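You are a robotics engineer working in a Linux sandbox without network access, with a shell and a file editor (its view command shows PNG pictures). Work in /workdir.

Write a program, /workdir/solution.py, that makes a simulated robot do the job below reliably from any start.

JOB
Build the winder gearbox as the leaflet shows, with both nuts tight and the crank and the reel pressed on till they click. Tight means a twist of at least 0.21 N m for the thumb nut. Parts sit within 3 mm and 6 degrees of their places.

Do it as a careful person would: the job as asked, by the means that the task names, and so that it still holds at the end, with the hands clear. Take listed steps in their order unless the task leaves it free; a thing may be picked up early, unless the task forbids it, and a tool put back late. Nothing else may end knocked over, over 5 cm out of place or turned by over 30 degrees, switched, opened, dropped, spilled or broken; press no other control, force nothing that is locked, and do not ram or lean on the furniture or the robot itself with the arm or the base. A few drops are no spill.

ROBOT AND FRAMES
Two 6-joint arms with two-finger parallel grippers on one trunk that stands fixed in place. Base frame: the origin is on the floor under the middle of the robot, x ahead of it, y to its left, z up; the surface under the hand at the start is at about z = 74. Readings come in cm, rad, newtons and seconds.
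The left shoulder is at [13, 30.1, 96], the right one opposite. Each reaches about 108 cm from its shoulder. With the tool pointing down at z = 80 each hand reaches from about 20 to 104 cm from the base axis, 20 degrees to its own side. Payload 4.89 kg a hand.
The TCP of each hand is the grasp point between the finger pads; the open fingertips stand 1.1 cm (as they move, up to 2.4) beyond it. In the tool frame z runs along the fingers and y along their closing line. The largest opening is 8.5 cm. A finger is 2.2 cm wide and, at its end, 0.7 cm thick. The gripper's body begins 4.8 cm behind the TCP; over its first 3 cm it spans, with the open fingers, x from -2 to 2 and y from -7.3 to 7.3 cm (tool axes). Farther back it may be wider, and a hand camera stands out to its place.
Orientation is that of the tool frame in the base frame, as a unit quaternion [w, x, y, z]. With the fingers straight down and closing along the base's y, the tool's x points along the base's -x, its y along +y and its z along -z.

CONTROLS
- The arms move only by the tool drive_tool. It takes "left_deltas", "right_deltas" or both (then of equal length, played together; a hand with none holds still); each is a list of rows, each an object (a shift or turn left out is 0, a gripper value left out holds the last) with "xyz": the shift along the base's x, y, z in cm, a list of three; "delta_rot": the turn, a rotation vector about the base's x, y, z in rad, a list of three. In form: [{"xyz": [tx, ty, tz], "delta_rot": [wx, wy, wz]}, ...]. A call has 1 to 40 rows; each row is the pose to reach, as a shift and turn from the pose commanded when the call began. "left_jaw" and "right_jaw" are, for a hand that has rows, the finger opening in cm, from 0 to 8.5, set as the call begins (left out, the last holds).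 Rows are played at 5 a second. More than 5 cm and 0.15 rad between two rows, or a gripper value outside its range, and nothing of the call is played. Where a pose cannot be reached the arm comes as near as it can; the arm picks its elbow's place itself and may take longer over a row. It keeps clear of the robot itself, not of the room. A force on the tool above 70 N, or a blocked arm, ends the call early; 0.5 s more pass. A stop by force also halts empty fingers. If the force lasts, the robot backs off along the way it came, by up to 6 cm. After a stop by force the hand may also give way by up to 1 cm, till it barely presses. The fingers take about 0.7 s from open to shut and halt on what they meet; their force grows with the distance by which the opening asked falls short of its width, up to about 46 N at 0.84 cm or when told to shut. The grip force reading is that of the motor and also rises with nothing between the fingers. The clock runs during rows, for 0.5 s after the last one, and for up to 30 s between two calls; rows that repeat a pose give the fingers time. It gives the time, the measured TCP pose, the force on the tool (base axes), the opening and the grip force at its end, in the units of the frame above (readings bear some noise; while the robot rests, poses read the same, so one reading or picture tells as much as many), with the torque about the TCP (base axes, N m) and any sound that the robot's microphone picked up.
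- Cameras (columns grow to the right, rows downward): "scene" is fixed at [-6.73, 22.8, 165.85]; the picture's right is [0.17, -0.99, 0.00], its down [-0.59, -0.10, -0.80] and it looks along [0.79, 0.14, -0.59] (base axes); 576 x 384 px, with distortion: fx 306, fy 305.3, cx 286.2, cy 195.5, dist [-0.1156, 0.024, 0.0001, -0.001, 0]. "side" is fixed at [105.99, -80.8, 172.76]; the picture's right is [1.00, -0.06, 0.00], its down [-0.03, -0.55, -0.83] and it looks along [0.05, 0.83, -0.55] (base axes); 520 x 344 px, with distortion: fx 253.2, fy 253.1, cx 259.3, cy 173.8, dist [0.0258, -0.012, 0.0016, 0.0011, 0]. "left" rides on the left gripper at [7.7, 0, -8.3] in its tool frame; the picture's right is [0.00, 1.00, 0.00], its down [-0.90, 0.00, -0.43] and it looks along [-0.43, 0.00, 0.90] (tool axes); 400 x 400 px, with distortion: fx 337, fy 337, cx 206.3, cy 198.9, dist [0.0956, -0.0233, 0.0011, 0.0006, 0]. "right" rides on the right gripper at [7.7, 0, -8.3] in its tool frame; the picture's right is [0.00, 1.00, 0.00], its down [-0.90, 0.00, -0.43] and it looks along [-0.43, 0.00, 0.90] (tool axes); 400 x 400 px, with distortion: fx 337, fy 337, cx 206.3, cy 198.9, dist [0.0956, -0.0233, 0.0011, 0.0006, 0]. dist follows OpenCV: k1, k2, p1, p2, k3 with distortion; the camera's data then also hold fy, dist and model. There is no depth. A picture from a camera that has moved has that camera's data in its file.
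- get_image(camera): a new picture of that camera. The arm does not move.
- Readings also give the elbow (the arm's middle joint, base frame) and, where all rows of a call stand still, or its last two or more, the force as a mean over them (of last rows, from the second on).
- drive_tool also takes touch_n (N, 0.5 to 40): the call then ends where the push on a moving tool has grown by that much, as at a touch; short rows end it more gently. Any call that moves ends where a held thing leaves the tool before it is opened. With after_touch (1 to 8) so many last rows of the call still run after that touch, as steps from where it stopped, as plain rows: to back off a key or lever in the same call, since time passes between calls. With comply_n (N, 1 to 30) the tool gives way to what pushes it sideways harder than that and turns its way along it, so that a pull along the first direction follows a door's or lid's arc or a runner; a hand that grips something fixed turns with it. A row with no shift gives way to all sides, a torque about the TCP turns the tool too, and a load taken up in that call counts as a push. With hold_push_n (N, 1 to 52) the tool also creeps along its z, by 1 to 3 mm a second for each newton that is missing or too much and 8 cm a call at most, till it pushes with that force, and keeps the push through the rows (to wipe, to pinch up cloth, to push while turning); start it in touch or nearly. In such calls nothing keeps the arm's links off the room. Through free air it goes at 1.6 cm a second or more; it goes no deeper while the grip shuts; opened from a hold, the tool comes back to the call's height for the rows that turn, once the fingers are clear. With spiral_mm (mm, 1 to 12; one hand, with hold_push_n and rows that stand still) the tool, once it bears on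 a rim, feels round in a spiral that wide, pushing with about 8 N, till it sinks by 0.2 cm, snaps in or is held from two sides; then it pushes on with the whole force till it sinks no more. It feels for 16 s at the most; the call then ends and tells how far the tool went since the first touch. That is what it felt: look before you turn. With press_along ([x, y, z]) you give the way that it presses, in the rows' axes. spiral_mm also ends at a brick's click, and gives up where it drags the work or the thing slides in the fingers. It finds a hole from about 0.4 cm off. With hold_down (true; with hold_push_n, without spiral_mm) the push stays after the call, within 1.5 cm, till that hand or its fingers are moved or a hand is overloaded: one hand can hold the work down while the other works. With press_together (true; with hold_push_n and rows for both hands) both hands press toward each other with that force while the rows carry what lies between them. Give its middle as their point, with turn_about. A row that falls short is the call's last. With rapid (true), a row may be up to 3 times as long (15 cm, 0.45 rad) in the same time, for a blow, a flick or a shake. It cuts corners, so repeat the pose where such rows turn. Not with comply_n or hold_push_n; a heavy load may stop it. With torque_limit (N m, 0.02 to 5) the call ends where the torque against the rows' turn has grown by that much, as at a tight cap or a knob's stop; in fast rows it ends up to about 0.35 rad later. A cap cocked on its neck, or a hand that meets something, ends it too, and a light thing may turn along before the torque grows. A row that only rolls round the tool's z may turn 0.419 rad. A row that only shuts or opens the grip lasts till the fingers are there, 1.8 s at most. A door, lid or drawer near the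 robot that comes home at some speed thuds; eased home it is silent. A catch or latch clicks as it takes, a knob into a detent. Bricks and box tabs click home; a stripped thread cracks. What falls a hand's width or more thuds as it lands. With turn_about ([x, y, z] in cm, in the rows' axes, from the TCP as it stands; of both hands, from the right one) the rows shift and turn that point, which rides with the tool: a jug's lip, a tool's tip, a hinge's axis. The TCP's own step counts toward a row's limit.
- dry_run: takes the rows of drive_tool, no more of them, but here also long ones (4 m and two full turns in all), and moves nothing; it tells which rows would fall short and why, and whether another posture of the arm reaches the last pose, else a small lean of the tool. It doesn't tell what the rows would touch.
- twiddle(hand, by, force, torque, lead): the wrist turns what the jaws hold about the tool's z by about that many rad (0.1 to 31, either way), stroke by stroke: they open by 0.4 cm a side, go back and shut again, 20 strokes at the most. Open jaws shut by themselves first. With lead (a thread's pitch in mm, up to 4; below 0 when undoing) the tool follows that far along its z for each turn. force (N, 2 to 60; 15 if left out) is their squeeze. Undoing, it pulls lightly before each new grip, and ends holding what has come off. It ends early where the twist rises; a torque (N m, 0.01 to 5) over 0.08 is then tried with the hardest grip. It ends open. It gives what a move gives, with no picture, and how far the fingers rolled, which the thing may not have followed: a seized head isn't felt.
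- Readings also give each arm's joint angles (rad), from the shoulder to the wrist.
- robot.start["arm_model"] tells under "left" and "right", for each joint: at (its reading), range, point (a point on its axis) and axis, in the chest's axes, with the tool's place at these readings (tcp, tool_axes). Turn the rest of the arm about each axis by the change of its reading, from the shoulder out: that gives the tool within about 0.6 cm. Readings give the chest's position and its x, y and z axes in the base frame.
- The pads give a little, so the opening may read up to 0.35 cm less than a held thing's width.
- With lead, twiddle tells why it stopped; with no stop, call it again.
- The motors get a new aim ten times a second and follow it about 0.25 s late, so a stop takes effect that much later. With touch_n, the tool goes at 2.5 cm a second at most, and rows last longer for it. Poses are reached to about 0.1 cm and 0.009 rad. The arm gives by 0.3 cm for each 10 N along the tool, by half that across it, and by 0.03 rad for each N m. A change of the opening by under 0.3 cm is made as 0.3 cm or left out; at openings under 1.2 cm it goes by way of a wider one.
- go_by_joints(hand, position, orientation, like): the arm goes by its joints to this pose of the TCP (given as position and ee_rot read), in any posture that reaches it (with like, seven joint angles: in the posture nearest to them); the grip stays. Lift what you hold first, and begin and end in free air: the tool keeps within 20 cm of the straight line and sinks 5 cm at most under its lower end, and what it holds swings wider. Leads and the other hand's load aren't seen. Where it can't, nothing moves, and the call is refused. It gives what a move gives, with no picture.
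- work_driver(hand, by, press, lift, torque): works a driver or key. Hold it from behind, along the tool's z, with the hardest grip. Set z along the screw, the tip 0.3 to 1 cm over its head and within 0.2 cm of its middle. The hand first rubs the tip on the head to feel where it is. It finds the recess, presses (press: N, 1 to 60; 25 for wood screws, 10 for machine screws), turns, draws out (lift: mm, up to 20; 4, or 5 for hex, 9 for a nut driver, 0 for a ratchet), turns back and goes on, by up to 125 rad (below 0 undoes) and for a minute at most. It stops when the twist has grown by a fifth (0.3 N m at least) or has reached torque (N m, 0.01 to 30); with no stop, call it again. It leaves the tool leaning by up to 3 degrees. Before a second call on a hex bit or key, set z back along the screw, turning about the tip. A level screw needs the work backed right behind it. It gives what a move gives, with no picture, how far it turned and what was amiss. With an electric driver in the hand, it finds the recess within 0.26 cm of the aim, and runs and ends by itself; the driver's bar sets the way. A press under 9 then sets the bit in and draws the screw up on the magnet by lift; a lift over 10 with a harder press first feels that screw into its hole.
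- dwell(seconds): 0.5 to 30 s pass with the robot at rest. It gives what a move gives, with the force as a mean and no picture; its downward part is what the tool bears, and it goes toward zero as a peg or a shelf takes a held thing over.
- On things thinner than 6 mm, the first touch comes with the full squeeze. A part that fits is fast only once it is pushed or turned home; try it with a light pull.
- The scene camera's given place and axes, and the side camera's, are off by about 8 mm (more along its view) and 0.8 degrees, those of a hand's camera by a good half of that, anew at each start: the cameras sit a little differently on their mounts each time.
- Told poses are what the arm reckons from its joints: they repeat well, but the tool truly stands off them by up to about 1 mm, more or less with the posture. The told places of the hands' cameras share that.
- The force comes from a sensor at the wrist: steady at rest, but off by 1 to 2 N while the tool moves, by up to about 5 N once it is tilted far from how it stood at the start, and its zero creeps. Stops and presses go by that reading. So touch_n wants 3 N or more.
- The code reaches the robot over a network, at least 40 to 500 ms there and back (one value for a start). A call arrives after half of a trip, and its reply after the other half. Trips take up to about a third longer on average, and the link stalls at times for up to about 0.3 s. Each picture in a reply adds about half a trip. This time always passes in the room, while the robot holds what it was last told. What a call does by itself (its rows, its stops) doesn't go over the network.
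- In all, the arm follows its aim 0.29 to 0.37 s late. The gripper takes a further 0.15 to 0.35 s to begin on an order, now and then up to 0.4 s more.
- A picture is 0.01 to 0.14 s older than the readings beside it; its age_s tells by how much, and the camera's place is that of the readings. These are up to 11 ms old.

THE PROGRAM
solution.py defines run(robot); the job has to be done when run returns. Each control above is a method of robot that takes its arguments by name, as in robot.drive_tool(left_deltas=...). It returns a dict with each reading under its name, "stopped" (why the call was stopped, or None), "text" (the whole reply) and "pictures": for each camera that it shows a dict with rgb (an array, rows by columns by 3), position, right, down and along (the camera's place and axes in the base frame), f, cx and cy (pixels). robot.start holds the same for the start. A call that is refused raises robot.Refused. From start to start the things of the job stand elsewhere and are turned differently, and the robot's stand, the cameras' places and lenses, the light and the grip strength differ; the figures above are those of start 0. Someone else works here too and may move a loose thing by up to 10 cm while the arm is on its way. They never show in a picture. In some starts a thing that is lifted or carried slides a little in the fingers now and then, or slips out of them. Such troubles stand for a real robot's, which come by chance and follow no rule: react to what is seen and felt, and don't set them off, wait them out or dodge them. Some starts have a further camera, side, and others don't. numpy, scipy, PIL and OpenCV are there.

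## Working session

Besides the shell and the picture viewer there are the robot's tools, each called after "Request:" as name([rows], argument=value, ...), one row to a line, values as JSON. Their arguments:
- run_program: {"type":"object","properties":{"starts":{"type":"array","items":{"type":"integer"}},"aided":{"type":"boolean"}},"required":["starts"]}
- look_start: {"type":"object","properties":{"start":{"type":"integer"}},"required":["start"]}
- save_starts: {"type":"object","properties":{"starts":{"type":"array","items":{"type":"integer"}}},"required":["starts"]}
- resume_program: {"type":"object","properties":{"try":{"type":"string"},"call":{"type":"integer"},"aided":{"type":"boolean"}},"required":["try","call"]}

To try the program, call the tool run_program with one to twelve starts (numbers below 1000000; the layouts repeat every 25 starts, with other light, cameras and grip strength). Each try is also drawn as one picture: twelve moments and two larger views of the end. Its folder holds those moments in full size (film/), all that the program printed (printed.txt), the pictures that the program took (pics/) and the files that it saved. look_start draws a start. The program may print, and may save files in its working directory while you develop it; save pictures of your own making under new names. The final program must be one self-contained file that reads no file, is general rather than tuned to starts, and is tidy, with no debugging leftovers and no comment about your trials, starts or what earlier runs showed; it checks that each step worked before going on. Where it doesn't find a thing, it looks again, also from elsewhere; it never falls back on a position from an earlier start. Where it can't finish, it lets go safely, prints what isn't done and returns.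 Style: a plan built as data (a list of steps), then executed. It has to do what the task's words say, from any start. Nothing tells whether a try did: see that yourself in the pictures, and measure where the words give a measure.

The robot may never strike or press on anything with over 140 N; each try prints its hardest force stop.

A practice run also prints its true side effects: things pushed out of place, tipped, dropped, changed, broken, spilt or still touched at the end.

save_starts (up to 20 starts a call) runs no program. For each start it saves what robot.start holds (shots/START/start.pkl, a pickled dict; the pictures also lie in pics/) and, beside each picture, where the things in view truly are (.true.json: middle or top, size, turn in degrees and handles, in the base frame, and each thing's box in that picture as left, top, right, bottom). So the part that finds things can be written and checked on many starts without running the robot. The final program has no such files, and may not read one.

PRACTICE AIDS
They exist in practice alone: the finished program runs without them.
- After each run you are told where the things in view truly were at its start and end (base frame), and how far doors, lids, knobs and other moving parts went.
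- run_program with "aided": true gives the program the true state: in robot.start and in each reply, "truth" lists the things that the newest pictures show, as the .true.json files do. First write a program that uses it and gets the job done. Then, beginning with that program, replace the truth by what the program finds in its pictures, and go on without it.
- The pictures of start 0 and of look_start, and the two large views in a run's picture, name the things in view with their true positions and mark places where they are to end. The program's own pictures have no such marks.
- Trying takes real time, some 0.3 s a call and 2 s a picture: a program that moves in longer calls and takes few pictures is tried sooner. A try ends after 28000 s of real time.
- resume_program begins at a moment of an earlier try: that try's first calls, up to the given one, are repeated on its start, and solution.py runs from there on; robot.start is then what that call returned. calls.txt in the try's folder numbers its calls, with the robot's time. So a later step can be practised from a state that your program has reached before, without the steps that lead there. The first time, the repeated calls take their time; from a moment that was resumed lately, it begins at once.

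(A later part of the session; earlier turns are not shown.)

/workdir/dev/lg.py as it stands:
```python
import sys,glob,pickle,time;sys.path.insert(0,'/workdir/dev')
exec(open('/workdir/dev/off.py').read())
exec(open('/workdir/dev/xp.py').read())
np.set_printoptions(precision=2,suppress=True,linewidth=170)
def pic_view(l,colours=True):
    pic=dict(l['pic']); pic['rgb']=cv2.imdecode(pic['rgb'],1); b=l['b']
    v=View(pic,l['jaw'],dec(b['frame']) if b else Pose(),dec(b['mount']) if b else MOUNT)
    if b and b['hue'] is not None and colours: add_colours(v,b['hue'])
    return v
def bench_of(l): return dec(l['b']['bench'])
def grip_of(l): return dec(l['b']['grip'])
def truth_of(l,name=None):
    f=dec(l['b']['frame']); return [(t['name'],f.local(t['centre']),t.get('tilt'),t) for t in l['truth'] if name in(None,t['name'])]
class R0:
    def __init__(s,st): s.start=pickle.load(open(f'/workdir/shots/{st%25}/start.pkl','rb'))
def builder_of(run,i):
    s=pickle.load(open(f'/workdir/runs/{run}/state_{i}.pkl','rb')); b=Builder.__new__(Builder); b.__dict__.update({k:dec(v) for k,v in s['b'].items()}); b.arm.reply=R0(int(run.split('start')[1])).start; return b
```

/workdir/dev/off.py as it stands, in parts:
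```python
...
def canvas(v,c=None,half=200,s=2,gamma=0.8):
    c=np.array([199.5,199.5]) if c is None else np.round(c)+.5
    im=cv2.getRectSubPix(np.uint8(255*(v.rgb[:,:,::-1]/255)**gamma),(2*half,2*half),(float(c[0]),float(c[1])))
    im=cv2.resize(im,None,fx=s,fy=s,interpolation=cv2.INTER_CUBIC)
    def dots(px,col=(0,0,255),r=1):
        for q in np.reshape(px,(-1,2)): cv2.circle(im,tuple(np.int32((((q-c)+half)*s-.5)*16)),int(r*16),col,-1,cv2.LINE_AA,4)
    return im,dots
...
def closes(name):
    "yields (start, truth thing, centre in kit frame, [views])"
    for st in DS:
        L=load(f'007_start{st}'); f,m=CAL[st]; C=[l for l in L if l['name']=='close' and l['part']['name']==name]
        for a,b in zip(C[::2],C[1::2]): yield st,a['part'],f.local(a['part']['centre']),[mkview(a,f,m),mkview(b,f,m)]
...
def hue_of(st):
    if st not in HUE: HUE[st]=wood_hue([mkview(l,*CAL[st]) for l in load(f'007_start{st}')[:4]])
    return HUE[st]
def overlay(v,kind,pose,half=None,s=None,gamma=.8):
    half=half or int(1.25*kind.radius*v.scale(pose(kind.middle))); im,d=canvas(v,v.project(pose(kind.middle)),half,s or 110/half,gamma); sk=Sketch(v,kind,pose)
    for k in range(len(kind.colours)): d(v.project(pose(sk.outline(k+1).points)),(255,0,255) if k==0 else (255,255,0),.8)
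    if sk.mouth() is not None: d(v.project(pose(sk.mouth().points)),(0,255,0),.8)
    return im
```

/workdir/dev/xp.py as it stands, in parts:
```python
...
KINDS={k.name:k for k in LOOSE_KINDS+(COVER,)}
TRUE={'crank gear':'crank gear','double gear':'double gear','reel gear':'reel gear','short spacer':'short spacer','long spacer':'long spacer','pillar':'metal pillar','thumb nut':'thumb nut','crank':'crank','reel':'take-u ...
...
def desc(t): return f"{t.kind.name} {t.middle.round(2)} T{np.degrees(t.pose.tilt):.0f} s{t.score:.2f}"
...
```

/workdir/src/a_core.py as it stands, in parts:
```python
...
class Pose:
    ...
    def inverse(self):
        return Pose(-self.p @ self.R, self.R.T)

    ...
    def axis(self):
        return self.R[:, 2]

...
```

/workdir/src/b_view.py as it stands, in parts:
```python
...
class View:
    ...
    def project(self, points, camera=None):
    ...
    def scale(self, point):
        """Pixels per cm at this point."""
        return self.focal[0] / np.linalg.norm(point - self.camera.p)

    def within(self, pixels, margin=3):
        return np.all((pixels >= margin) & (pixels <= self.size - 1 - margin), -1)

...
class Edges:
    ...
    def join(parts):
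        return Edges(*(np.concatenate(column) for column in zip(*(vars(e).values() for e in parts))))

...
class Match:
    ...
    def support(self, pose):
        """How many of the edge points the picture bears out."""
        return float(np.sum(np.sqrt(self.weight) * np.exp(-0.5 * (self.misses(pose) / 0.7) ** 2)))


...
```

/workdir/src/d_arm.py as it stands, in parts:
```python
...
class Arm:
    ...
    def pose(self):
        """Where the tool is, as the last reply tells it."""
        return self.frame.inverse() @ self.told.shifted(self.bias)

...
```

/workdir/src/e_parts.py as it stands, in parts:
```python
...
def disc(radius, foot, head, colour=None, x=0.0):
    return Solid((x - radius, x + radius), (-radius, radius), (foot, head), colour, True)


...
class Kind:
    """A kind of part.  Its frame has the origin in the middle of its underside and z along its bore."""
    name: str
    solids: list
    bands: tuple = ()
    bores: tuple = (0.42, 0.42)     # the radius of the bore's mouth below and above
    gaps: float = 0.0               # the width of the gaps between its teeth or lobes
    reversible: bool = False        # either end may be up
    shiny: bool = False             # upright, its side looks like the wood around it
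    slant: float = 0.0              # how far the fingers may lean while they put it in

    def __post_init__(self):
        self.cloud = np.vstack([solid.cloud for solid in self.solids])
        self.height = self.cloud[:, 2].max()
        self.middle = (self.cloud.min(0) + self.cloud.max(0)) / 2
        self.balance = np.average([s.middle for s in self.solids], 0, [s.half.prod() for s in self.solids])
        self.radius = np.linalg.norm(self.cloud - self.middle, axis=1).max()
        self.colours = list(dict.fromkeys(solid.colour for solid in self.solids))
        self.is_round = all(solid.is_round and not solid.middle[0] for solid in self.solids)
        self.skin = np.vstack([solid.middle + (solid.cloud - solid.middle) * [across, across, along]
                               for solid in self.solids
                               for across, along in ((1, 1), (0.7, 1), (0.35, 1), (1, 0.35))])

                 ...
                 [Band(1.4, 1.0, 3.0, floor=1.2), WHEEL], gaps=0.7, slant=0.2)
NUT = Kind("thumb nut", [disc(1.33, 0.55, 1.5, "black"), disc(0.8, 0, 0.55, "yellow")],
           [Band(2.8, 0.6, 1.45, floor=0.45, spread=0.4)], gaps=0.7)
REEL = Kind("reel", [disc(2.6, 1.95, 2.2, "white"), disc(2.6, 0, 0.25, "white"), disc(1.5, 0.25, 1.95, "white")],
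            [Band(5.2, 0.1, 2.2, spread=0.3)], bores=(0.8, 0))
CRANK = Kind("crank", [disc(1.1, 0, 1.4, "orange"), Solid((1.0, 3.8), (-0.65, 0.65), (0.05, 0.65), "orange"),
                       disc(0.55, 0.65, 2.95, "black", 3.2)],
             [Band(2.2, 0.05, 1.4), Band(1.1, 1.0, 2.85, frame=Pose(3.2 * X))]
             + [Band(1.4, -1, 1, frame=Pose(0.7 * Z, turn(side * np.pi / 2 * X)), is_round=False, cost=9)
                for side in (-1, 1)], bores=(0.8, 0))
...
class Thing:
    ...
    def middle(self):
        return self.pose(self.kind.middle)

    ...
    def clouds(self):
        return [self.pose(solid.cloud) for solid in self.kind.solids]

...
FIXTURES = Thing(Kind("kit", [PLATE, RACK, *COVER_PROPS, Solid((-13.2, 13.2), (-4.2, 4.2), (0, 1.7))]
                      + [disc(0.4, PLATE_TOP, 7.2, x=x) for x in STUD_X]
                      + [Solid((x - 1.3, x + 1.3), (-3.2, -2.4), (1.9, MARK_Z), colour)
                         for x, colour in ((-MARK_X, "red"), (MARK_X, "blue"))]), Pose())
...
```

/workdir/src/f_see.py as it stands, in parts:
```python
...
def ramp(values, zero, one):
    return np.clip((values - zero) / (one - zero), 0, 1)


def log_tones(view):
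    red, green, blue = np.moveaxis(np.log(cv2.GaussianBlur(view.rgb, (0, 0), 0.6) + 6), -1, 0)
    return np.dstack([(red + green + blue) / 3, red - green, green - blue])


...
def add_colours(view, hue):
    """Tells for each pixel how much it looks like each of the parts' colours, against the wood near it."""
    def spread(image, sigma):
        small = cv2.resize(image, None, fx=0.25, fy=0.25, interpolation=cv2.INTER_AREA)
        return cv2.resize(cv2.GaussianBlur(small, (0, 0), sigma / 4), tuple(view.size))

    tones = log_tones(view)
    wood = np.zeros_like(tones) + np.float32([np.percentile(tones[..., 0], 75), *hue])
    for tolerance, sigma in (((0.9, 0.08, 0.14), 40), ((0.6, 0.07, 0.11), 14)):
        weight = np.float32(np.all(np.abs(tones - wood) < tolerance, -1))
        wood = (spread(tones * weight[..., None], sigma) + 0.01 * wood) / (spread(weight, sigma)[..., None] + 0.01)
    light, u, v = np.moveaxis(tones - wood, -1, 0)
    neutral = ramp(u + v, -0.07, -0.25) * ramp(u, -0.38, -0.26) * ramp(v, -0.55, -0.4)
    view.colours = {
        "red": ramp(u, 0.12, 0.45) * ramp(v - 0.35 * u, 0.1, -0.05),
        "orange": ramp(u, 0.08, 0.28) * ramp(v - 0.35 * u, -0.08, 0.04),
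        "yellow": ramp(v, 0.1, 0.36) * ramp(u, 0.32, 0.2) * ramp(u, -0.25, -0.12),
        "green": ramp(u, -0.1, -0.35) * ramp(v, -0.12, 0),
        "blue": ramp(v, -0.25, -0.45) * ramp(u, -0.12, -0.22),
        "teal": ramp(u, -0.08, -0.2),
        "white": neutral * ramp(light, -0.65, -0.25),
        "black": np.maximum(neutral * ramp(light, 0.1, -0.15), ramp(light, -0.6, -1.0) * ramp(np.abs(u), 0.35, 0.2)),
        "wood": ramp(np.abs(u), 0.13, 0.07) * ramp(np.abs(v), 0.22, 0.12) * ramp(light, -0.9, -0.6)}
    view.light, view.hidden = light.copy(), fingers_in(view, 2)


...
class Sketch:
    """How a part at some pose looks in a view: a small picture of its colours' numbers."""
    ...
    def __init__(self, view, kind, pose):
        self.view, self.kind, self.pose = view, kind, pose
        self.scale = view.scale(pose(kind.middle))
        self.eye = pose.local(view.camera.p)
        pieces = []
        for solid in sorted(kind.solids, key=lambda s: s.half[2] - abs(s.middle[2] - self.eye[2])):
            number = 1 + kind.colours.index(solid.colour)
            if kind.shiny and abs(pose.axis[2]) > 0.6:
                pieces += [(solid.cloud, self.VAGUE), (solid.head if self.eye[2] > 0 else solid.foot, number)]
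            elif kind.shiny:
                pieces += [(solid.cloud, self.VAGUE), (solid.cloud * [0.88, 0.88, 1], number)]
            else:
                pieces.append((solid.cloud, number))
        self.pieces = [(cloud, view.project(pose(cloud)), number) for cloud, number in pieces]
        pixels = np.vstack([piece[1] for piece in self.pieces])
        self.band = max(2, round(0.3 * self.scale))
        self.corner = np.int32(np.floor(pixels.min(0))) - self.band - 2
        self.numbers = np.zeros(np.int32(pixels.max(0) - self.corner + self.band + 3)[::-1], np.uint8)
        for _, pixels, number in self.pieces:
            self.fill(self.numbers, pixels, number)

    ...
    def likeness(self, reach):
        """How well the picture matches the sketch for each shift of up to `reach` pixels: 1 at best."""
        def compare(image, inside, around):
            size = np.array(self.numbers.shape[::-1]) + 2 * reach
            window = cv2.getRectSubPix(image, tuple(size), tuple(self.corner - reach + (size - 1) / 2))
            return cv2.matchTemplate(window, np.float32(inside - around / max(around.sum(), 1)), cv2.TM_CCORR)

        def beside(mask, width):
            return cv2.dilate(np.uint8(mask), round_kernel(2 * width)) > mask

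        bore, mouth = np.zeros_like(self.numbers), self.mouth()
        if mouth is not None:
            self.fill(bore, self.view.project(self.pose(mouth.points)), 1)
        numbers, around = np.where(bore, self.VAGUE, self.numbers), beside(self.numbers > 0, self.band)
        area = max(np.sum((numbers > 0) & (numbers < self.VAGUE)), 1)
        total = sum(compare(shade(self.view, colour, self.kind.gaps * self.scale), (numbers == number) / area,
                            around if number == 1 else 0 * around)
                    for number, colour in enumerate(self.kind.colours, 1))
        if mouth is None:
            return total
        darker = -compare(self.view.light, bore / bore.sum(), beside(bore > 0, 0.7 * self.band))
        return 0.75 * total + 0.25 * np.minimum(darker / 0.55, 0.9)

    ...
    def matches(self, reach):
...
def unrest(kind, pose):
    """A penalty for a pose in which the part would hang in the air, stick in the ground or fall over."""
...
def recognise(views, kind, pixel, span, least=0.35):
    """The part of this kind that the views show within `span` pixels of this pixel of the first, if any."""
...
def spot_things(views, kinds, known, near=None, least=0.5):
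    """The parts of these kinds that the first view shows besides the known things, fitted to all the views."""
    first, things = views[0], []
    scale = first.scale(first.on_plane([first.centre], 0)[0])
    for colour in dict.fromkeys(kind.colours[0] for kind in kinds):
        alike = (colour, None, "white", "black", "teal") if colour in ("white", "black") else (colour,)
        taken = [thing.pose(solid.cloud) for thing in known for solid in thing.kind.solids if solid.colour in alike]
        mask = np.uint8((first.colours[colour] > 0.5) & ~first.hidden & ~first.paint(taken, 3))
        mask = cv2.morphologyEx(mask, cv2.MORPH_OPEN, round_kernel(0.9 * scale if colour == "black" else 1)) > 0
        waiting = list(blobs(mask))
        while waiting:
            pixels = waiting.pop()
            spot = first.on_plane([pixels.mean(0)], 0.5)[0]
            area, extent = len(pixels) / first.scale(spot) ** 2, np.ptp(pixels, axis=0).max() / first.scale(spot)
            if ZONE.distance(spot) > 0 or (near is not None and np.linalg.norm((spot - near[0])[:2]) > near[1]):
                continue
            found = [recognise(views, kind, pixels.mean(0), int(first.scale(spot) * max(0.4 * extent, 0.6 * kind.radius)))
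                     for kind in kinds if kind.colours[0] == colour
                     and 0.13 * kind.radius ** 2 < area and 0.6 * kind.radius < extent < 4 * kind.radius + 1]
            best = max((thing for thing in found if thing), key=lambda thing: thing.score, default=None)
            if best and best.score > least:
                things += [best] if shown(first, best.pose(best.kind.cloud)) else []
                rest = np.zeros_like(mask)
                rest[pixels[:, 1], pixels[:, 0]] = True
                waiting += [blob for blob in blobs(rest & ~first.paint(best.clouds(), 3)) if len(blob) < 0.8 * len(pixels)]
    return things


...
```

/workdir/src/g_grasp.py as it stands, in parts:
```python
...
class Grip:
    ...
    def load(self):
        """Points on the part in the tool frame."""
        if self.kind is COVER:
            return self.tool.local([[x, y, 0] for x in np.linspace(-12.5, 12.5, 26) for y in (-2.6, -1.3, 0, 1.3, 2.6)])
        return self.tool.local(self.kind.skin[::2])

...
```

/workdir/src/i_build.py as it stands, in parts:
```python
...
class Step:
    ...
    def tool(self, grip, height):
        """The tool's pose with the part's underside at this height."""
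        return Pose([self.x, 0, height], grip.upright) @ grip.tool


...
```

View /workdir/dev/a.png

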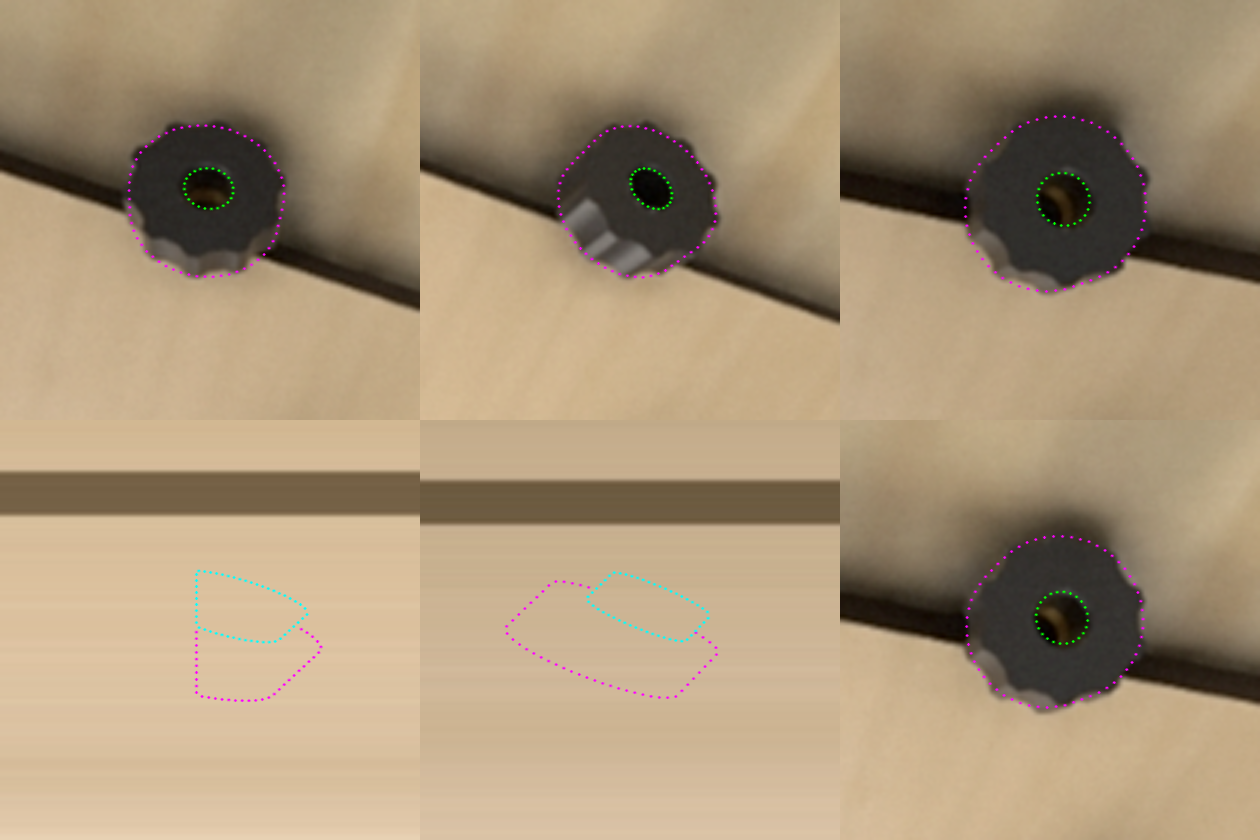

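```bash
cd /workdir; cat > dev/t1.py <<'E'
exec(open('/workdir/dev/lg.py').read())
D=sum((pickle.load(open(f'/workdir/runs/017_start{s}/dry.pkl','rb')) for s in (2,0)),[])
for d in D: d['w']=d['bp']-24.2*d['bR'][:,2]; d['rad']=np.hypot(*(d['w']-d['hub'])[:2])
bad=[d for d in D if 'body' in d['text']]; ok=[d for d in D if 'every row' in d['text']]
print('bad',sorted((round(d['w'][0]),round(d['sp']),round(d['rad'])) for d in bad)[-12:])
print('ok',sorted((round(d['w'][0]),round(d['sp']),round(d['rad']),round(d['w'][1])) for d in ok)[:30])
for lim in (58,60,62,64): print(lim,sum(d['sp']<lim for d in bad),sum(d['sp']>=lim for d in ok))
for lim in (27,29,31): print(lim,sum(d['rad']>lim for d in bad),sum(d['rad']<=lim for d in ok))
E
python3 dev/t1.py
```

```text
bad [(28, 74, 22), (29, 68, 24), (29, 71, 24), (29, 72, 23), (29, 72, 24), (30, 68, 26), (30, 68, 27), (30, 68, 27), (30, 70, 25), (31, 40, 52), (31, 68, 26), (32, 69, 26)]
ok [(20, 58, 33, 12), (20, 60, 33, 12), (20, 63, 26, -20), (21, 61, 32, -14), (21, 62, 28, 18), (22, 55, 38, -7), (22, 59, 34, 12), (23, 53, 40, 5), (24, 53, 37, 9), (25, 63, 22, -31), (26, 66, 29, -21), (27, 65, 27, -58), (28, 44, 50, -3), (28, 57, 36, -13), (28, 61, 32, -19), (28, 65, 27, 27), (28, 65, 29, -23), (28, 65, 29, -23), (29, 48, 42, 7), (29, 62, 27, -28), (29, 65, 28, -26), (30, 46, 46, 3), (30, 54, 36, 15), (30, 58, 31, 22), (30, 63, 29, -25), (30, 63, 31, -60), (30, 64, 28, -27), (30, 64, 30, -23), (30, 64, 30, 25), (30, 66, 28, -27)]
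58 1 87
60 1 62
62 2 41
64 3 23
27 3 9
29 1 32
31 1 57
```

```bash
cd /workdir; cat > dev/t1.py <<'E'
exec(open('/workdir/dev/lg.py').read())
L=load('015_start3'); ls=[l for l in L if l['step']==16][:2]
ims=[]
for l in ls:
    v=pic_view(l); B=bench_of(l); t=[t for t in B.loose if t.kind is CRANK][0]
    im,d=canvas(v,s=1.6); d(v.project(t.pose(CRANK.skin)),(255,0,255),.7)
    for c in B.clutter: 
        d(v.project(c.clouds()[0]),(0,0,255),3); d(v.project(np.linspace(c.clouds()[0][:4],np.roll(c.clouds()[0][:4],1,0),30)),(0,0,255),.7)
    ims.append(im)
print(desc(t),t.pose.R,[(c.pose.p,c.kind.solids[0].half) for c in B.clutter],[(n,c,tt['size'],tt['yaw']) for n,c,tl,tt in truth_of(l) if 'feeder' in n])
cv2.imwrite('/workdir/dev/a.png',np.hstack(ims))
E
python3 dev/t1.py
```

```text
crank [35.99  8.51  0.2 ] T122 s0.83 [[-0.81  0.39  0.44]
 [ 0.58  0.37  0.72]
 [ 0.12  0.84 -0.53]] [(array([44.25, 19.5 ,  0.  ]), array([6.4 , 7.65, 4.  ])), (array([-11.75,  24.75,   0.  ]), array([1.15, 3.65, 1.69])), (array([-4.75, 25.  ,  0.  ]), array([0.9 , 1.15, 1.54])), (array([-1.75, 25.  ,  0.  ]), array([0.9 , 1.65, 1.54])), (array([ 3.  , 25.25,  0.  ]), array([0.65, 1.4 , 1.39])), (array([ 6.5 , 25.25,  0.  ]), array([0.65, 1.9 , 1.39]))] [('label feeder', array([42.38, 19.13,  2.7 ]), [12.0, 11.8, 7.5], -135.0)]
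```

View /workdir/dev/a.png

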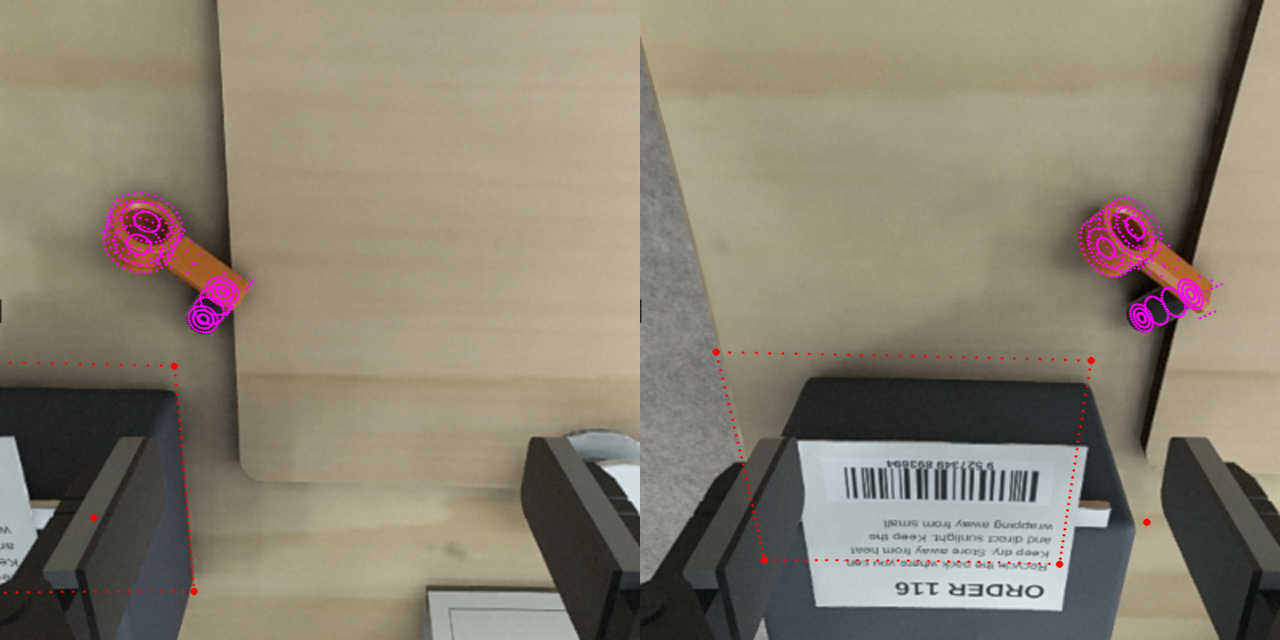

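```bash
cd /workdir; cat > dev/t1.py <<'E'
exec(open('/workdir/dev/lg.py').read())
L=load('015_start5'); ims=[];ims2=[]
for l in L[5:]:
    if 'survey' not in l['name']: continue
    T=[(c,tl) for n,c,tl,_ in truth_of(l,'thumb nut') if c[1]<-8]
    v=pic_view(l)
    if T and v.within(v.project(T[0][0]),20) and len(ims)<6:
        c=v.project(T[0][0]); print(l['step'],T,c,v.scale(T[0][0]))
        ims.append(canvas(v,c,35,3)[0]); 
        m=cv2.getRectSubPix(np.float32(v.colours['black']),(70,70),tuple(c)); ims2.append(cv2.cvtColor(cv2.resize(np.uint8(255*m),(210,210)),cv2.COLOR_GRAY2BGR))
        r=recognise([v],NUT,c,15); print('   ',r and desc(r),[desc(t) for t in spot_things([v],[NUT],[FIXTURES],(T[0][0],4),0.3)])
cv2.imwrite('/workdir/dev/a.png',np.vstack([np.hstack(ims),np.hstack(ims2)]))
E
python3 dev/t1.py; grep -A12 "STEP 15" runs/015_start5/trace.txt | cut -c1-200
```

```text
-1 [(array([ 25.03, -11.01,  -0.12]), 17)] [285.11  93.86] 10.423429101894689
    thumb nut [ 25.11 -10.98   0.11] T10 s0.72 ['thumb nut [ 25.12 -10.98   0.12] T11 s0.73']
15 [(array([ 25.03, -11.01,  -0.12]), 16)] [285.05  93.24] 10.412754690753493
    thumb nut [ 25.1  -10.97   0.11] T10 s0.71 ['thumb nut [ 25.11 -10.97   0.12] T11 s0.71']
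15 [(array([ 25.03, -11.01,  -0.12]), 16)] [300.61 166.85] 9.72191143055737
    thumb nut [ 25.23 -10.97   0.28] T10 s0.65 ['thumb nut [ 25.3  -10.82   0.34] T25 s0.60']
15 [(array([ 25.03, -11.01,  -0.12]), 16)] [ 37.06 132.29] 9.393487175530437
    thumb nut [ 24.78 -11.03   0.1 ] T7 s0.73 ['thumb nut [ 24.96 -10.98   0.11] T19 s0.73']
15 [(array([ 25.03, -11.01,  -0.12]), 16)] [213.59  55.39] 10.759088231425025
    thumb nut [ 25.02 -11.04  -0.25] T0 s0.65 ['thumb nut [ 25.12 -10.98   0.45] T11 s0.67']
[461 t989 p105] STEP 15 thumb nut at x = +11.2 cm
[465 t995 p107]   inspect thumb nut [ 25.12 -10.98   0.12] T11 s0.73 -> None truth-est [-0.09 -0.03 -0.23] T16
[471 t1008 p110]   inspect thumb nut [22.93 17.44  1.63] T122 s0.52 -> None truth-est [  2.1  -28.44  -1.75] T16
[487 t1034 p118]   survey cpu 17 reel [21.28 19.63  0.78] T15 s0.88; crank [21.45 -1.08  0.95] T96 s0.85; thumb nut [ 25.11 -10.97   0.12] T11 s0.71; double gear [-39.74  21.3    0.11] T169 s0.61; ree
[491 t1056 p120]   inspect thumb nut [ 25.11 -10.97   0.12] T11 s0.71 -> None truth-est [-0.08 -0.04 -0.23] T16
[497 t1068 p123]   inspect thumb nut [22.93 17.59  1.59] T121 s0.49 -> None truth-est [  2.1  -28.6   -1.71] T16
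[501 t1074 p125]   inspect thumb nut [23.59 -1.21  1.42] T90 s0.48 -> None truth-est [ 1.44 -9.8  -1.54] T16
[517 t1103 p133]   survey cpu 19 crank [21.38 -1.04  0.8 ] T95 s0.82; reel [21.36 19.46  0.88] T16 s0.75; thumb nut [ 25.3  -10.82   0.34] T25 s0.60; reel [-39.18  13.54   1.55] T83 s0.56; thumb nut [
[521 t1126 p135]   inspect thumb nut [ 25.3  -10.82   0.34] T25 s0.60 -> None truth-est [-0.27 -0.18 -0.46] T16
[525 t1132 p137]   inspect thumb nut [23.52 -1.02  1.41] T104 s0.55 -> None truth-est [ 1.51 -9.98 -1.53] T16
[529 t1141 p139]   inspect thumb nut [22.83 17.4   1.65] T120 s0.49 -> None truth-est [  2.2  -28.41  -1.77] T16
[533 t1150 p141]   inspect thumb nut [-37.18  13.25   0.02] T24 s0.45 -> None truth-est [ 25.97 -13.34   6.27] T0
[549 t1177 p149]   survey cpu 19 reel [21.32 19.5   0.93] T17 s0.92; crank [21.4  -1.01  0.86] T95 s0.86; thumb nut [ 25.05 -10.98  -0.03] T7 s0.71; double gear [-39.79  21.19   0.14] T170 s0.63; thum
```

View /workdir/dev/a.png

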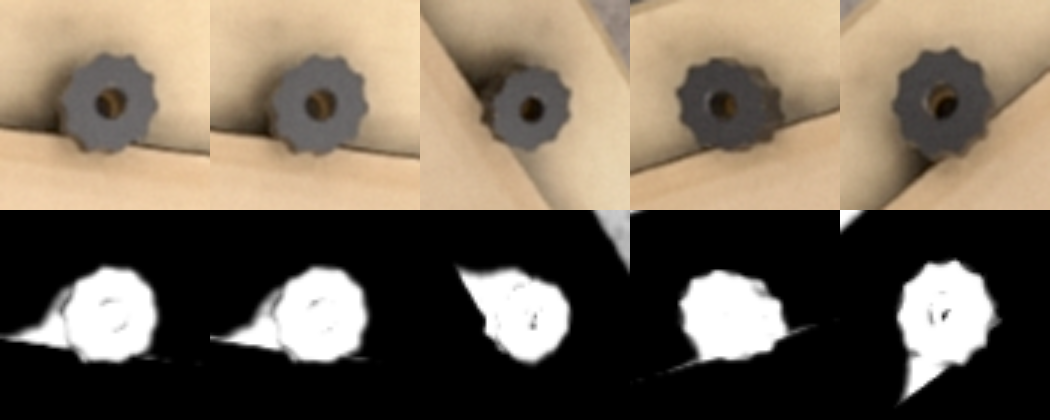

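```bash
cd /workdir; cat > dev/t1.py <<'E'
exec(open('/workdir/dev/lg.py').read())
L=load('015_start5'); V=[pic_view(l) for l in L[105:107]]; c=np.array([25.03,-11.01,-.12])
print([desc(t) for t in spot_things(V,[NUT],[FIXTURES],(c,4),0.3)])
t=spot_things(V,[NUT],[FIXTURES],(c,4),0.3)[0]
for v in V:
    sk=Sketch(v,NUT,t.pose); ms=sk.matches(1.5); print(sk.likeness(0),[(round(m.support(t.pose)),m.count) for m in ms],unrest(NUT,t.pose))
rows=[[],[],[],[]]
def tiles(v,c):
    px=v.project(c); h=int(2.2*v.scale(c)); T=log_tones(v)-np.r_[0,hue]
    g=lambda im:cv2.resize(cv2.getRectSubPix(np.float32(im),(2*h,2*h),tuple(px)),(150,150))
    gray=lambda x:cv2.cvtColor(np.uint8(np.clip(x,0,1)*255),cv2.COLOR_GRAY2BGR)
    rows[0].append(np.uint8(g(v.rgb[:,:,::-1]))); rows[1].append(gray(g(v.colours['black']))); rows[2].append(gray(.5+g(T[...,1]+T[...,2])/1.2)); rows[3].append(gray(1+g(v.light)/2))
hue=L[105]['b']['hue']
for v in V: tiles(v,c)
for s in (0,1,2,3,4,6,7):
    L=load(f'015_start{s}'); 
    ls=[l for l in L if l['step'] in(14,15) and 'inspect' in l['name']]
    l=max(ls,key=lambda l:max([tl or 0 for n,c,tl,_ in truth_of(l,'thumb nut')])); hue=l['b']['hue']; v=pic_view(l)
    c=min(truth_of(l,'thumb nut'),key=lambda t:np.linalg.norm(v.project(t[1])-200))[1]; tiles(v,c)
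cv2.imwrite('/workdir/dev/a.png',np.vstack([np.hstack(r) for r in rows]))
E
python3 dev/t1.py
```

```text
['thumb nut [ 24.94 -11.02  -0.25] T0 s0.54']
[[0.73]] [(15, 60), (0, 0), (8, 24)] 0.12400000000000001
[[0.73]] [(23, 60), (0, 0), (11, 24)] 0.12400000000000001
```

View /workdir/dev/a.png

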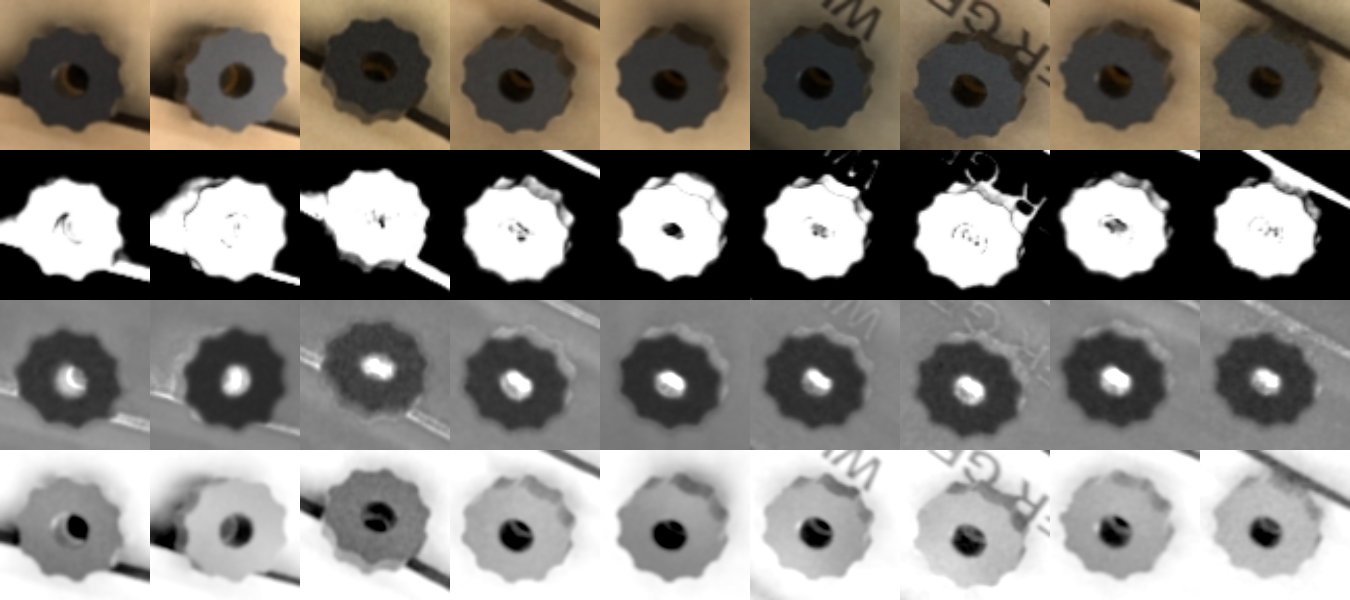

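```bash
cd /workdir; cat > dev/t_ins.py <<'E'
# usage: t_ins.py kind run-glob : recognition on the logged pairs of close views
exec(open('/workdir/dev/lg.py').read())
name=sys.argv[1]; kind=KINDS[name]
def pairs():
    if 'ds' in sys.argv:
        for st,t,c,V in closes(TRUE[name]):
            for v in V: add_colours(v,hue_of(st))
            yield f'ds{st}',V,c,t['tilt']
    for run in sorted(glob.glob('/workdir/runs/'+sys.argv[2])):
        run=run.split('/')[-1]; L=load(run); seen=[]
        for a,b in zip(L,L[1:]):
            if not('inspect' in a['name'] and 'inspect' in b['name'] and a['b']): continue
            va,vb=pic_view(a,False),pic_view(b,False)
            for _,c,tl,_ in truth_of(b,TRUE[name]):
                if np.linalg.norm(va.project(c)-[106,170])<25 and np.linalg.norm(vb.project(c)-[306,170])<25 and all(np.linalg.norm(c-s)>.5 for s in seen):
                    seen.append(c); yield run[4:],[pic_view(a),pic_view(b)],c,tl
out=[]
for tag,V,c,tl in pairs():
    f=spot_things(V,[kind],[FIXTURES],(c,3),0.3); t=max(f,key=lambda t:t.score,default=None)
    out.append(f"{tag.replace('start','')} T{tl}:"+(f"{np.degrees(t.pose.tilt):.0f} s{t.score:.2f} e{np.linalg.norm(t.middle-c):.2f}" if t else 'NONE'))
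print(' | '.join(out))
E
python3 dev/t_ins.py "thumb nut" '015*' ds
python3 - <<'E'
import re
p='/workdir/src/f_see.py'; s=open(p).read()
s=s.replace('''        "black": np.maximum(neutral * ramp(light, 0.1, -0.15), ramp(light, -0.6, -1.0) * ramp(np.abs(u), 0.35, 0.2)),
''','''        "slate": neutral * ramp(light, 0.2, -0.05),
        "black": np.maximum(neutral * ramp(light, 0.1, -0.15), ramp(light, -0.6, -1.0) * ramp(np.abs(u), 0.35, 0.2)),
''')
s=s.replace('''alike = (colour, None, "white", "black", "teal") if colour in ("white", "black") else (colour,)''','''alike = (None, "white", "slate", "black", "teal") if colour in ("white", "slate") else (colour,)''')
s=s.replace('''0.9 * scale if colour == "black" else 1''','''0.5 * scale if colour == "slate" else 1''')
open(p,'w').write(s)
p='/workdir/src/e_parts.py'; s=open(p).read()
s=s.replace('''disc(1.33, 0.55, 1.5, "black")''','''disc(1.33, 0.55, 1.5, "slate")''').replace('''spread=0.4)], gaps=0.7)
REEL =''','''spread=0.4)], gaps=0.7, shiny=True)
REEL =''')
open(p,'w').write(s)
E
echo; python3 dev/t_ins.py "thumb nut" '015*' ds
```

```text
ds0 T0:0 s0.84 e0.03 | ds0 T50:48 s0.71 e0.05 | ds2 T55:56 s0.70 e0.07 | ds2 T0:0 s0.84 e0.12 | ds3 T53:52 s0.73 e0.10 | ds3 T0:0 s0.84 e0.12 | ds9 T52:53 s0.72 e0.14 | ds9 T0:0 s0.78 e0.13 | ds10 T57:60 s0.66 e0.09 | ds10 T0:0 s0.77 e0.06 | ds15 T54:56 s0.71 e0.06 | ds15 T0:0 s0.81 e0.06 | ds18 T90:87 s0.68 e0.24 | ds18 T0:0 s0.69 e0.09 | ds21 T17:17 s0.63 e0.07 | ds21 T0:0 s0.77 e0.06 | 0 T48:44 s0.71 e0.09 | 0 T0:0 s0.83 e0.03 | 0 T0:0 s0.84 e0.02 | 1 T0:0 s0.82 e0.07 | 1 T0:0 s0.76 e0.07 | 2 T0:0 s0.85 e0.10 | 2 T49:49 s0.70 e0.07 | 3 T0:0 s0.83 e0.09 | 3 T49:47 s0.70 e0.12 | 3 T0:0 s0.81 e0.11 | 4 T0:0 s0.81 e0.17 | 4 T0:0 s0.83 e0.12 | 5 T0:0 s0.80 e0.17 | 5 T16:0 s0.54 e0.16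 | 6 T0:0 s0.82 e0.13 | 6 T0:0 s0.82 e0.14 | 7 T0:0 s0.77 e0.13 | 7 T42:43 s0.72 e0.05 | 7 T0:0 s0.82 e0.10

ds0 T0:0 s0.85 e0.03 | ds0 T50:53 s0.71 e0.13 | ds2 T55:55 s0.62 e0.08 | ds2 T0:0 s0.86 e0.12 | ds3 T53:55 s0.77 e0.14 | ds3 T0:0 s0.87 e0.12 | ds9 T52:56 s0.64 e0.29 | ds9 T0:0 s0.87 e0.12 | ds10 T57:60 s0.56 e0.09 | ds10 T0:0 s0.84 e0.07 | ds15 T54:60 s0.63 e0.14 | ds15 T0:0 s0.84 e0.07 | ds18 T90:89 s0.63 e0.21 | ds18 T0:0 s0.83 e0.09 | ds21 T17:11 s0.75 e0.17 | ds21 T0:0 s0.84 e0.06 | 0 T48:52 s0.77 e0.10 | 0 T0:0 s0.84 e0.03 | 0 T0:0 s0.85 e0.03 | 1 T0:0 s0.84 e0.06 | 1 T0:0 s0.84 e0.06 | 2 T0:0 s0.86 e0.09 | 2 T49:54 s0.73 e0.09 | 3 T0:0 s0.87 e0.10 | 3 T49:52 s0.78 e0.18 | 3 T0:0 s0.85 e0.10 | 4 T0:0 s0.87 e0.16 | 4 T0:0 s0.85 e0.12 | 5 T0:0 s0.81 e0.17 | 5 T16:8 s0.78 e0.09 | 6 T0:0 s0.85 e0.13 | 6 T0:0 s0.85 e0.14 | 7 T0:0 s0.86 e0.13 | 7 T42:44 s0.64 e0.17 | 7 T0:0 s0.85 e0.09
```

```bash
cd /workdir; python3 - <<'E'
p='/workdir/src/e_parts.py'; s=open(p).read()
s=s.replace('''disc(1.33, 0.55, 1.5, "slate")''','''disc(1.33, 0.55, 1.5, "black")''').replace('''spread=0.4)], gaps=0.7, shiny=True)
REEL =''','''spread=0.4)], gaps=0.7, face="slate")
REEL =''')
s=s.replace('''    slant: float = 0.0 ''','''    face: str = None                # the colour of the first solid's ends, if it is not that of its side
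    slant: float = 0.0 ''')
s=s.replace('''list(dict.fromkeys(solid.colour for solid in self.solids))''','''list(dict.fromkeys([self.face or self.solids[0].colour] + [solid.colour for solid in self.solids]))''')
open(p,'w').write(s)
p='/workdir/src/f_see.py'; s=open(p).read()
s=s.replace('''            if kind.shiny and abs(pose.axis[2]) > 0.6:
                pieces += [(solid.cloud, self.VAGUE), (solid.head if self.eye[2] > 0 else solid.foot, number)]
''','''            end = solid.head if self.eye[2] > solid.middle[2] else solid.foot
            if kind.face and solid is kind.solids[0]:
                pieces += [(solid.cloud, number), (end, 1)]
            elif kind.shiny and abs(pose.axis[2]) > 0.6:
                pieces += [(solid.cloud, self.VAGUE), (end, number)]
''')
open(p,'w').write(s)
E
python3 dev/t_ins.py "thumb nut" '015*' ds
```

```text
ds0 T0:0 s0.84 e0.03 | ds0 T50:56 s0.72 e0.13 | ds2 T55:67 s0.58 e0.21 | ds2 T0:0 s0.83 e0.12 | ds3 T53:56 s0.74 e0.16 | ds3 T0:0 s0.85 e0.12 | ds9 T52:59 s0.64 e0.12 | ds9 T0:0 s0.83 e0.13 | ds10 T57:60 s0.55 e0.06 | ds10 T0:0 s0.82 e0.07 | ds15 T54:61 s0.61 e0.13 | ds15 T0:0 s0.81 e0.06 | ds18 T90:77 s0.63 e0.44 | ds18 T0:0 s0.81 e0.09 | ds21 T17:13 s0.70 e0.15 | ds21 T0:0 s0.80 e0.06 | 0 T48:53 s0.72 e0.09 | 0 T0:0 s0.82 e0.02 | 0 T0:0 s0.83 e0.02 | 1 T0:0 s0.82 e0.06 | 1 T0:0 s0.81 e0.06 | 2 T0:0 s0.84 e0.10 | 2 T49:58 s0.69 e0.07 | 3 T0:0 s0.84 e0.10 | 3 T49:52 s0.75 e0.16 | 3 T0:0 s0.83 e0.10 | 4 T0:0 s0.86 e0.17 | 4 T0:0 s0.82 e0.12 | 5 T0:0 s0.79 e0.17 | 5 T16:13 s0.74 e0.09 | 6 T0:0 s0.82 e0.12 | 6 T0:0 s0.82 e0.13 | 7 T0:0 s0.82 e0.13 | 7 T42:45 s0.68 e0.13 | 7 T0:0 s0.82 e0.10
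```

```bash
cd /workdir; python3 - <<'E'
p='/workdir/src/e_parts.py'; s=open(p).read()
s=s.replace(''', gaps=0.7, face="slate")''',''', gaps=0.7)''')
s=s.replace('''    face: str = None                # the colour of the first solid's ends, if it is not that of its side\n''','')
s=s.replace('''list(dict.fromkeys([self.face or self.solids[0].colour] + [solid.colour for solid in self.solids]))''','''list(dict.fromkeys(solid.colour for solid in self.solids))''')
open(p,'w').write(s)
p='/workdir/src/f_see.py'; s=open(p).read()
s=s.replace('''            end = solid.head if self.eye[2] > solid.middle[2] else solid.foot
            if kind.face and solid is kind.solids[0]:
                pieces += [(solid.cloud, number), (end, 1)]
            elif kind.shiny and abs(pose.axis[2]) > 0.6:
                pieces += [(solid.cloud, self.VAGUE), (end, number)]
''','''            if kind.shiny and abs(pose.axis[2]) > 0.6:
                pieces += [(solid.cloud, self.VAGUE), (solid.head if self.eye[2] > 0 else solid.foot, number)]
''')
s=s.replace('''        "slate": neutral * ramp(light, 0.2, -0.05),\n''','')
s=s.replace('''alike = (None, "white", "slate", "black", "teal") if colour in ("white", "slate") else (colour,)''','''alike = (None, "white", "black", "teal") if colour in ("white", "black") else (colour,)''')
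s=s.replace('''0.5 * scale if colour == "slate" else 1''','''0.9 * scale if colour == "black" else 1''')
s=s.replace('''ramp(light, 0.1, -0.15), ramp(light, -0.6, -1.0) *''','''ramp(light, 0.1, -0.15), 0.5 * ramp(light, -0.6, -1.0) *''')
open(p,'w').write(s)
E
cat >> dev/t_ins.py <<'E'
E
python3 dev/t_ins.py "thumb nut" '015*' ds | tr '|' '\n' | grep -v "T0:0 s0.[78]" | tr '\n' '|'; echo;  sed -i 's/, 0.5 \* ramp(light, -0.6, -1.0)/, 0.7 * ramp(light, -0.6, -1.0)/' src/f_see.py;  python3 dev/t_ins.py "thumb nut" '015*' ds | tr '|' '\n' | grep -v "T0:0 s0.[78]" | tr '\n' '|'
```

```text
 ds0 T50:46 s0.67 e0.06 | ds2 T55:NONE | ds3 T53:52 s0.69 e0.10 | ds9 T52:NONE | ds10 T57:60 s0.57 e0.06 | ds15 T54:56 s0.60 e0.06 | ds18 T90:89 s0.64 e0.12 | ds21 T17:18 s0.66 e0.06 | 0 T48:43 s0.66 e0.12 | 2 T49:50 s0.66 e0.05 | 3 T49:45 s0.67 e0.14 | 5 T16:48 s0.59 e0.32 | 7 T42:NONE |
 ds0 T50:48 s0.68 e0.05 | ds2 T55:56 s0.62 e0.09 | ds3 T53:52 s0.69 e0.11 | ds9 T52:53 s0.69 e0.15 | ds10 T57:59 s0.61 e0.06 | ds15 T54:56 s0.64 e0.06 | ds18 T90:89 s0.65 e0.13 | ds21 T17:18 s0.65 e0.06 | 0 T48:46 s0.68 e0.09 | 2 T49:50 s0.66 e0.09 | 3 T49:47 s0.68 e0.13 | 5 T16:0 s0.55 e0.16 | 7 T42:43 s0.67 e0.06 |
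```

```bash
cd /workdir; python3 - <<'E'
p='/workdir/src/e_parts.py'; s=open(p).read()
s=s.replace('''spread=0.4)], gaps=0.7)
REEL =''','''spread=0.4)], gaps=0.7, face="slate")
REEL =''')
s=s.replace('''    slant: float = 0.0 ''','''    face: str = None                # upright, only its end tells it from its shadow, by this colour
    slant: float = 0.0 ''')
open(p,'w').write(s)
p='/workdir/src/f_see.py'; s=open(p).read()
s=s.replace('0.7 * ramp(light, -0.6, -1.0)','ramp(light, -0.6, -1.0)')
s=s.replace('''        "black": np.max''','''        "slate": neutral * ramp(light, 0.2, -0.05),
        "black": np.max''')
s=s.replace('''        pieces = []
        for solid in sorted(kind.solids''','''        by_face = kind.face and abs(pose.axis[2]) > 0.85
        self.colours = [kind.face, *kind.colours[1:]] if by_face else kind.colours
        pieces = []
        for solid in sorted(kind.solids''')
s=s.replace("if kind.shiny and abs(pose.axis[2]) > 0.6:","if by_face or (kind.shiny and abs(pose.axis[2]) > 0.6):")
s=s.replace("enumerate(self.kind.colours, 1)","enumerate(self.colours, 1)")
open(p,'w').write(s)
E
python3 dev/t_ins.py "thumb nut" '015*' ds | tr '|' '\n' | grep -v "T0:0 s0.[8]" | tr '\n' '|'; for k in crank reel "double gear" "reel gear" "crank gear" pillar "short spacer" "long spacer"; do echo; echo "== $k"; python3 dev/t_ins.py "$k" '015*' | tr '|' '\n' | grep -v "T0:0 s0.[89]. e0.[01]" | tr '\n' '|'; done
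```

```text
 ds0 T50:48 s0.71 e0.05 | ds2 T55:56 s0.70 e0.07 | ds3 T53:52 s0.73 e0.10 | ds9 T52:53 s0.72 e0.14 | ds10 T57:60 s0.66 e0.09 | ds15 T54:56 s0.71 e0.06 | ds18 T90:87 s0.68 e0.24 | ds21 T17:11 s0.75 e0.17 | 0 T48:44 s0.71 e0.09 | 2 T49:49 s0.70 e0.07 | 3 T49:48 s0.70 e0.12 | 5 T16:9 s0.78 e0.10 | 7 T42:43 s0.72 e0.05 |
== crank
0 T86:84 s0.80 e0.09 | 1 T98:98 s0.78 e0.11 | 3 T119:120 s0.83 e0.12 | 6 T101:103 s0.80 e0.16 | 6 T0:0 s0.77 e0.10 | 7 T94:96 s0.85 e0.05 |
== reel
0 T16:16 s0.91 e0.10 | 6 T11:11 s0.84 e0.07 |
== double gear
 0 T16:17 s0.83 e0.11 | 1 T16:17 s0.81 e0.07 | 3 T17:17 s0.81 e0.09 | 4 T16:16 s0.82 e0.11 | 5 T17:17 s0.80 e0.17 |
== reel gear
 2 T0:0 s0.79 e0.10 | 3 T15:15 s0.80 e0.11 | 5 T18:19 s0.79 e0.14 | 5 T0:0 s0.82 e0.20 | 6 T15:14 s0.79 e0.10 |
== crank gear
 1 T20:20 s0.79 e0.03 | 2 T20:21 s0.80 e0.11 | 4 T102:102 s0.85 e0.05 | 5 T20:20 s0.79 e0.19 |
== pillar
 3 T90:89 s0.70 e0.09 | 5 T0:1 s0.90 e0.16 | 5 T0:2 s0.91 e0.13 |
== short spacer
 5 T0:4 s0.88 e0.08 | 6 T180:0 s0.92 e0.03 |
== long spacer
0 T0:4 s0.78 e0.07 | 0 T0:3 s0.84 e0.09 | 3 T90:89 s0.89 e0.03 | 7 T0:3 s0.81 e0.08 |
```

```bash
cd /workdir; cat > dev/t1.py <<'E'
exec(open('/workdir/dev/lg.py').read())
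L=load('015_start4'); ims=[]
for l in L:
    if 'lower' in l['name'] and l['step'] in (1,4,5,6,7,10,11,13,14,16,17,8):
        v=pic_view(l); g=grip_of(l); pose=v.tool@g.tool.inverse()
        im=overlay(v,g.kind,pose,half=100,s=1.6); ims.append(im)
cv2.imwrite('/workdir/dev/a.png',np.vstack([np.hstack(ims[i:i+4]) for i in (0,4,8)]))
E
python3 dev/t1.py
```

```text
(no output)
```

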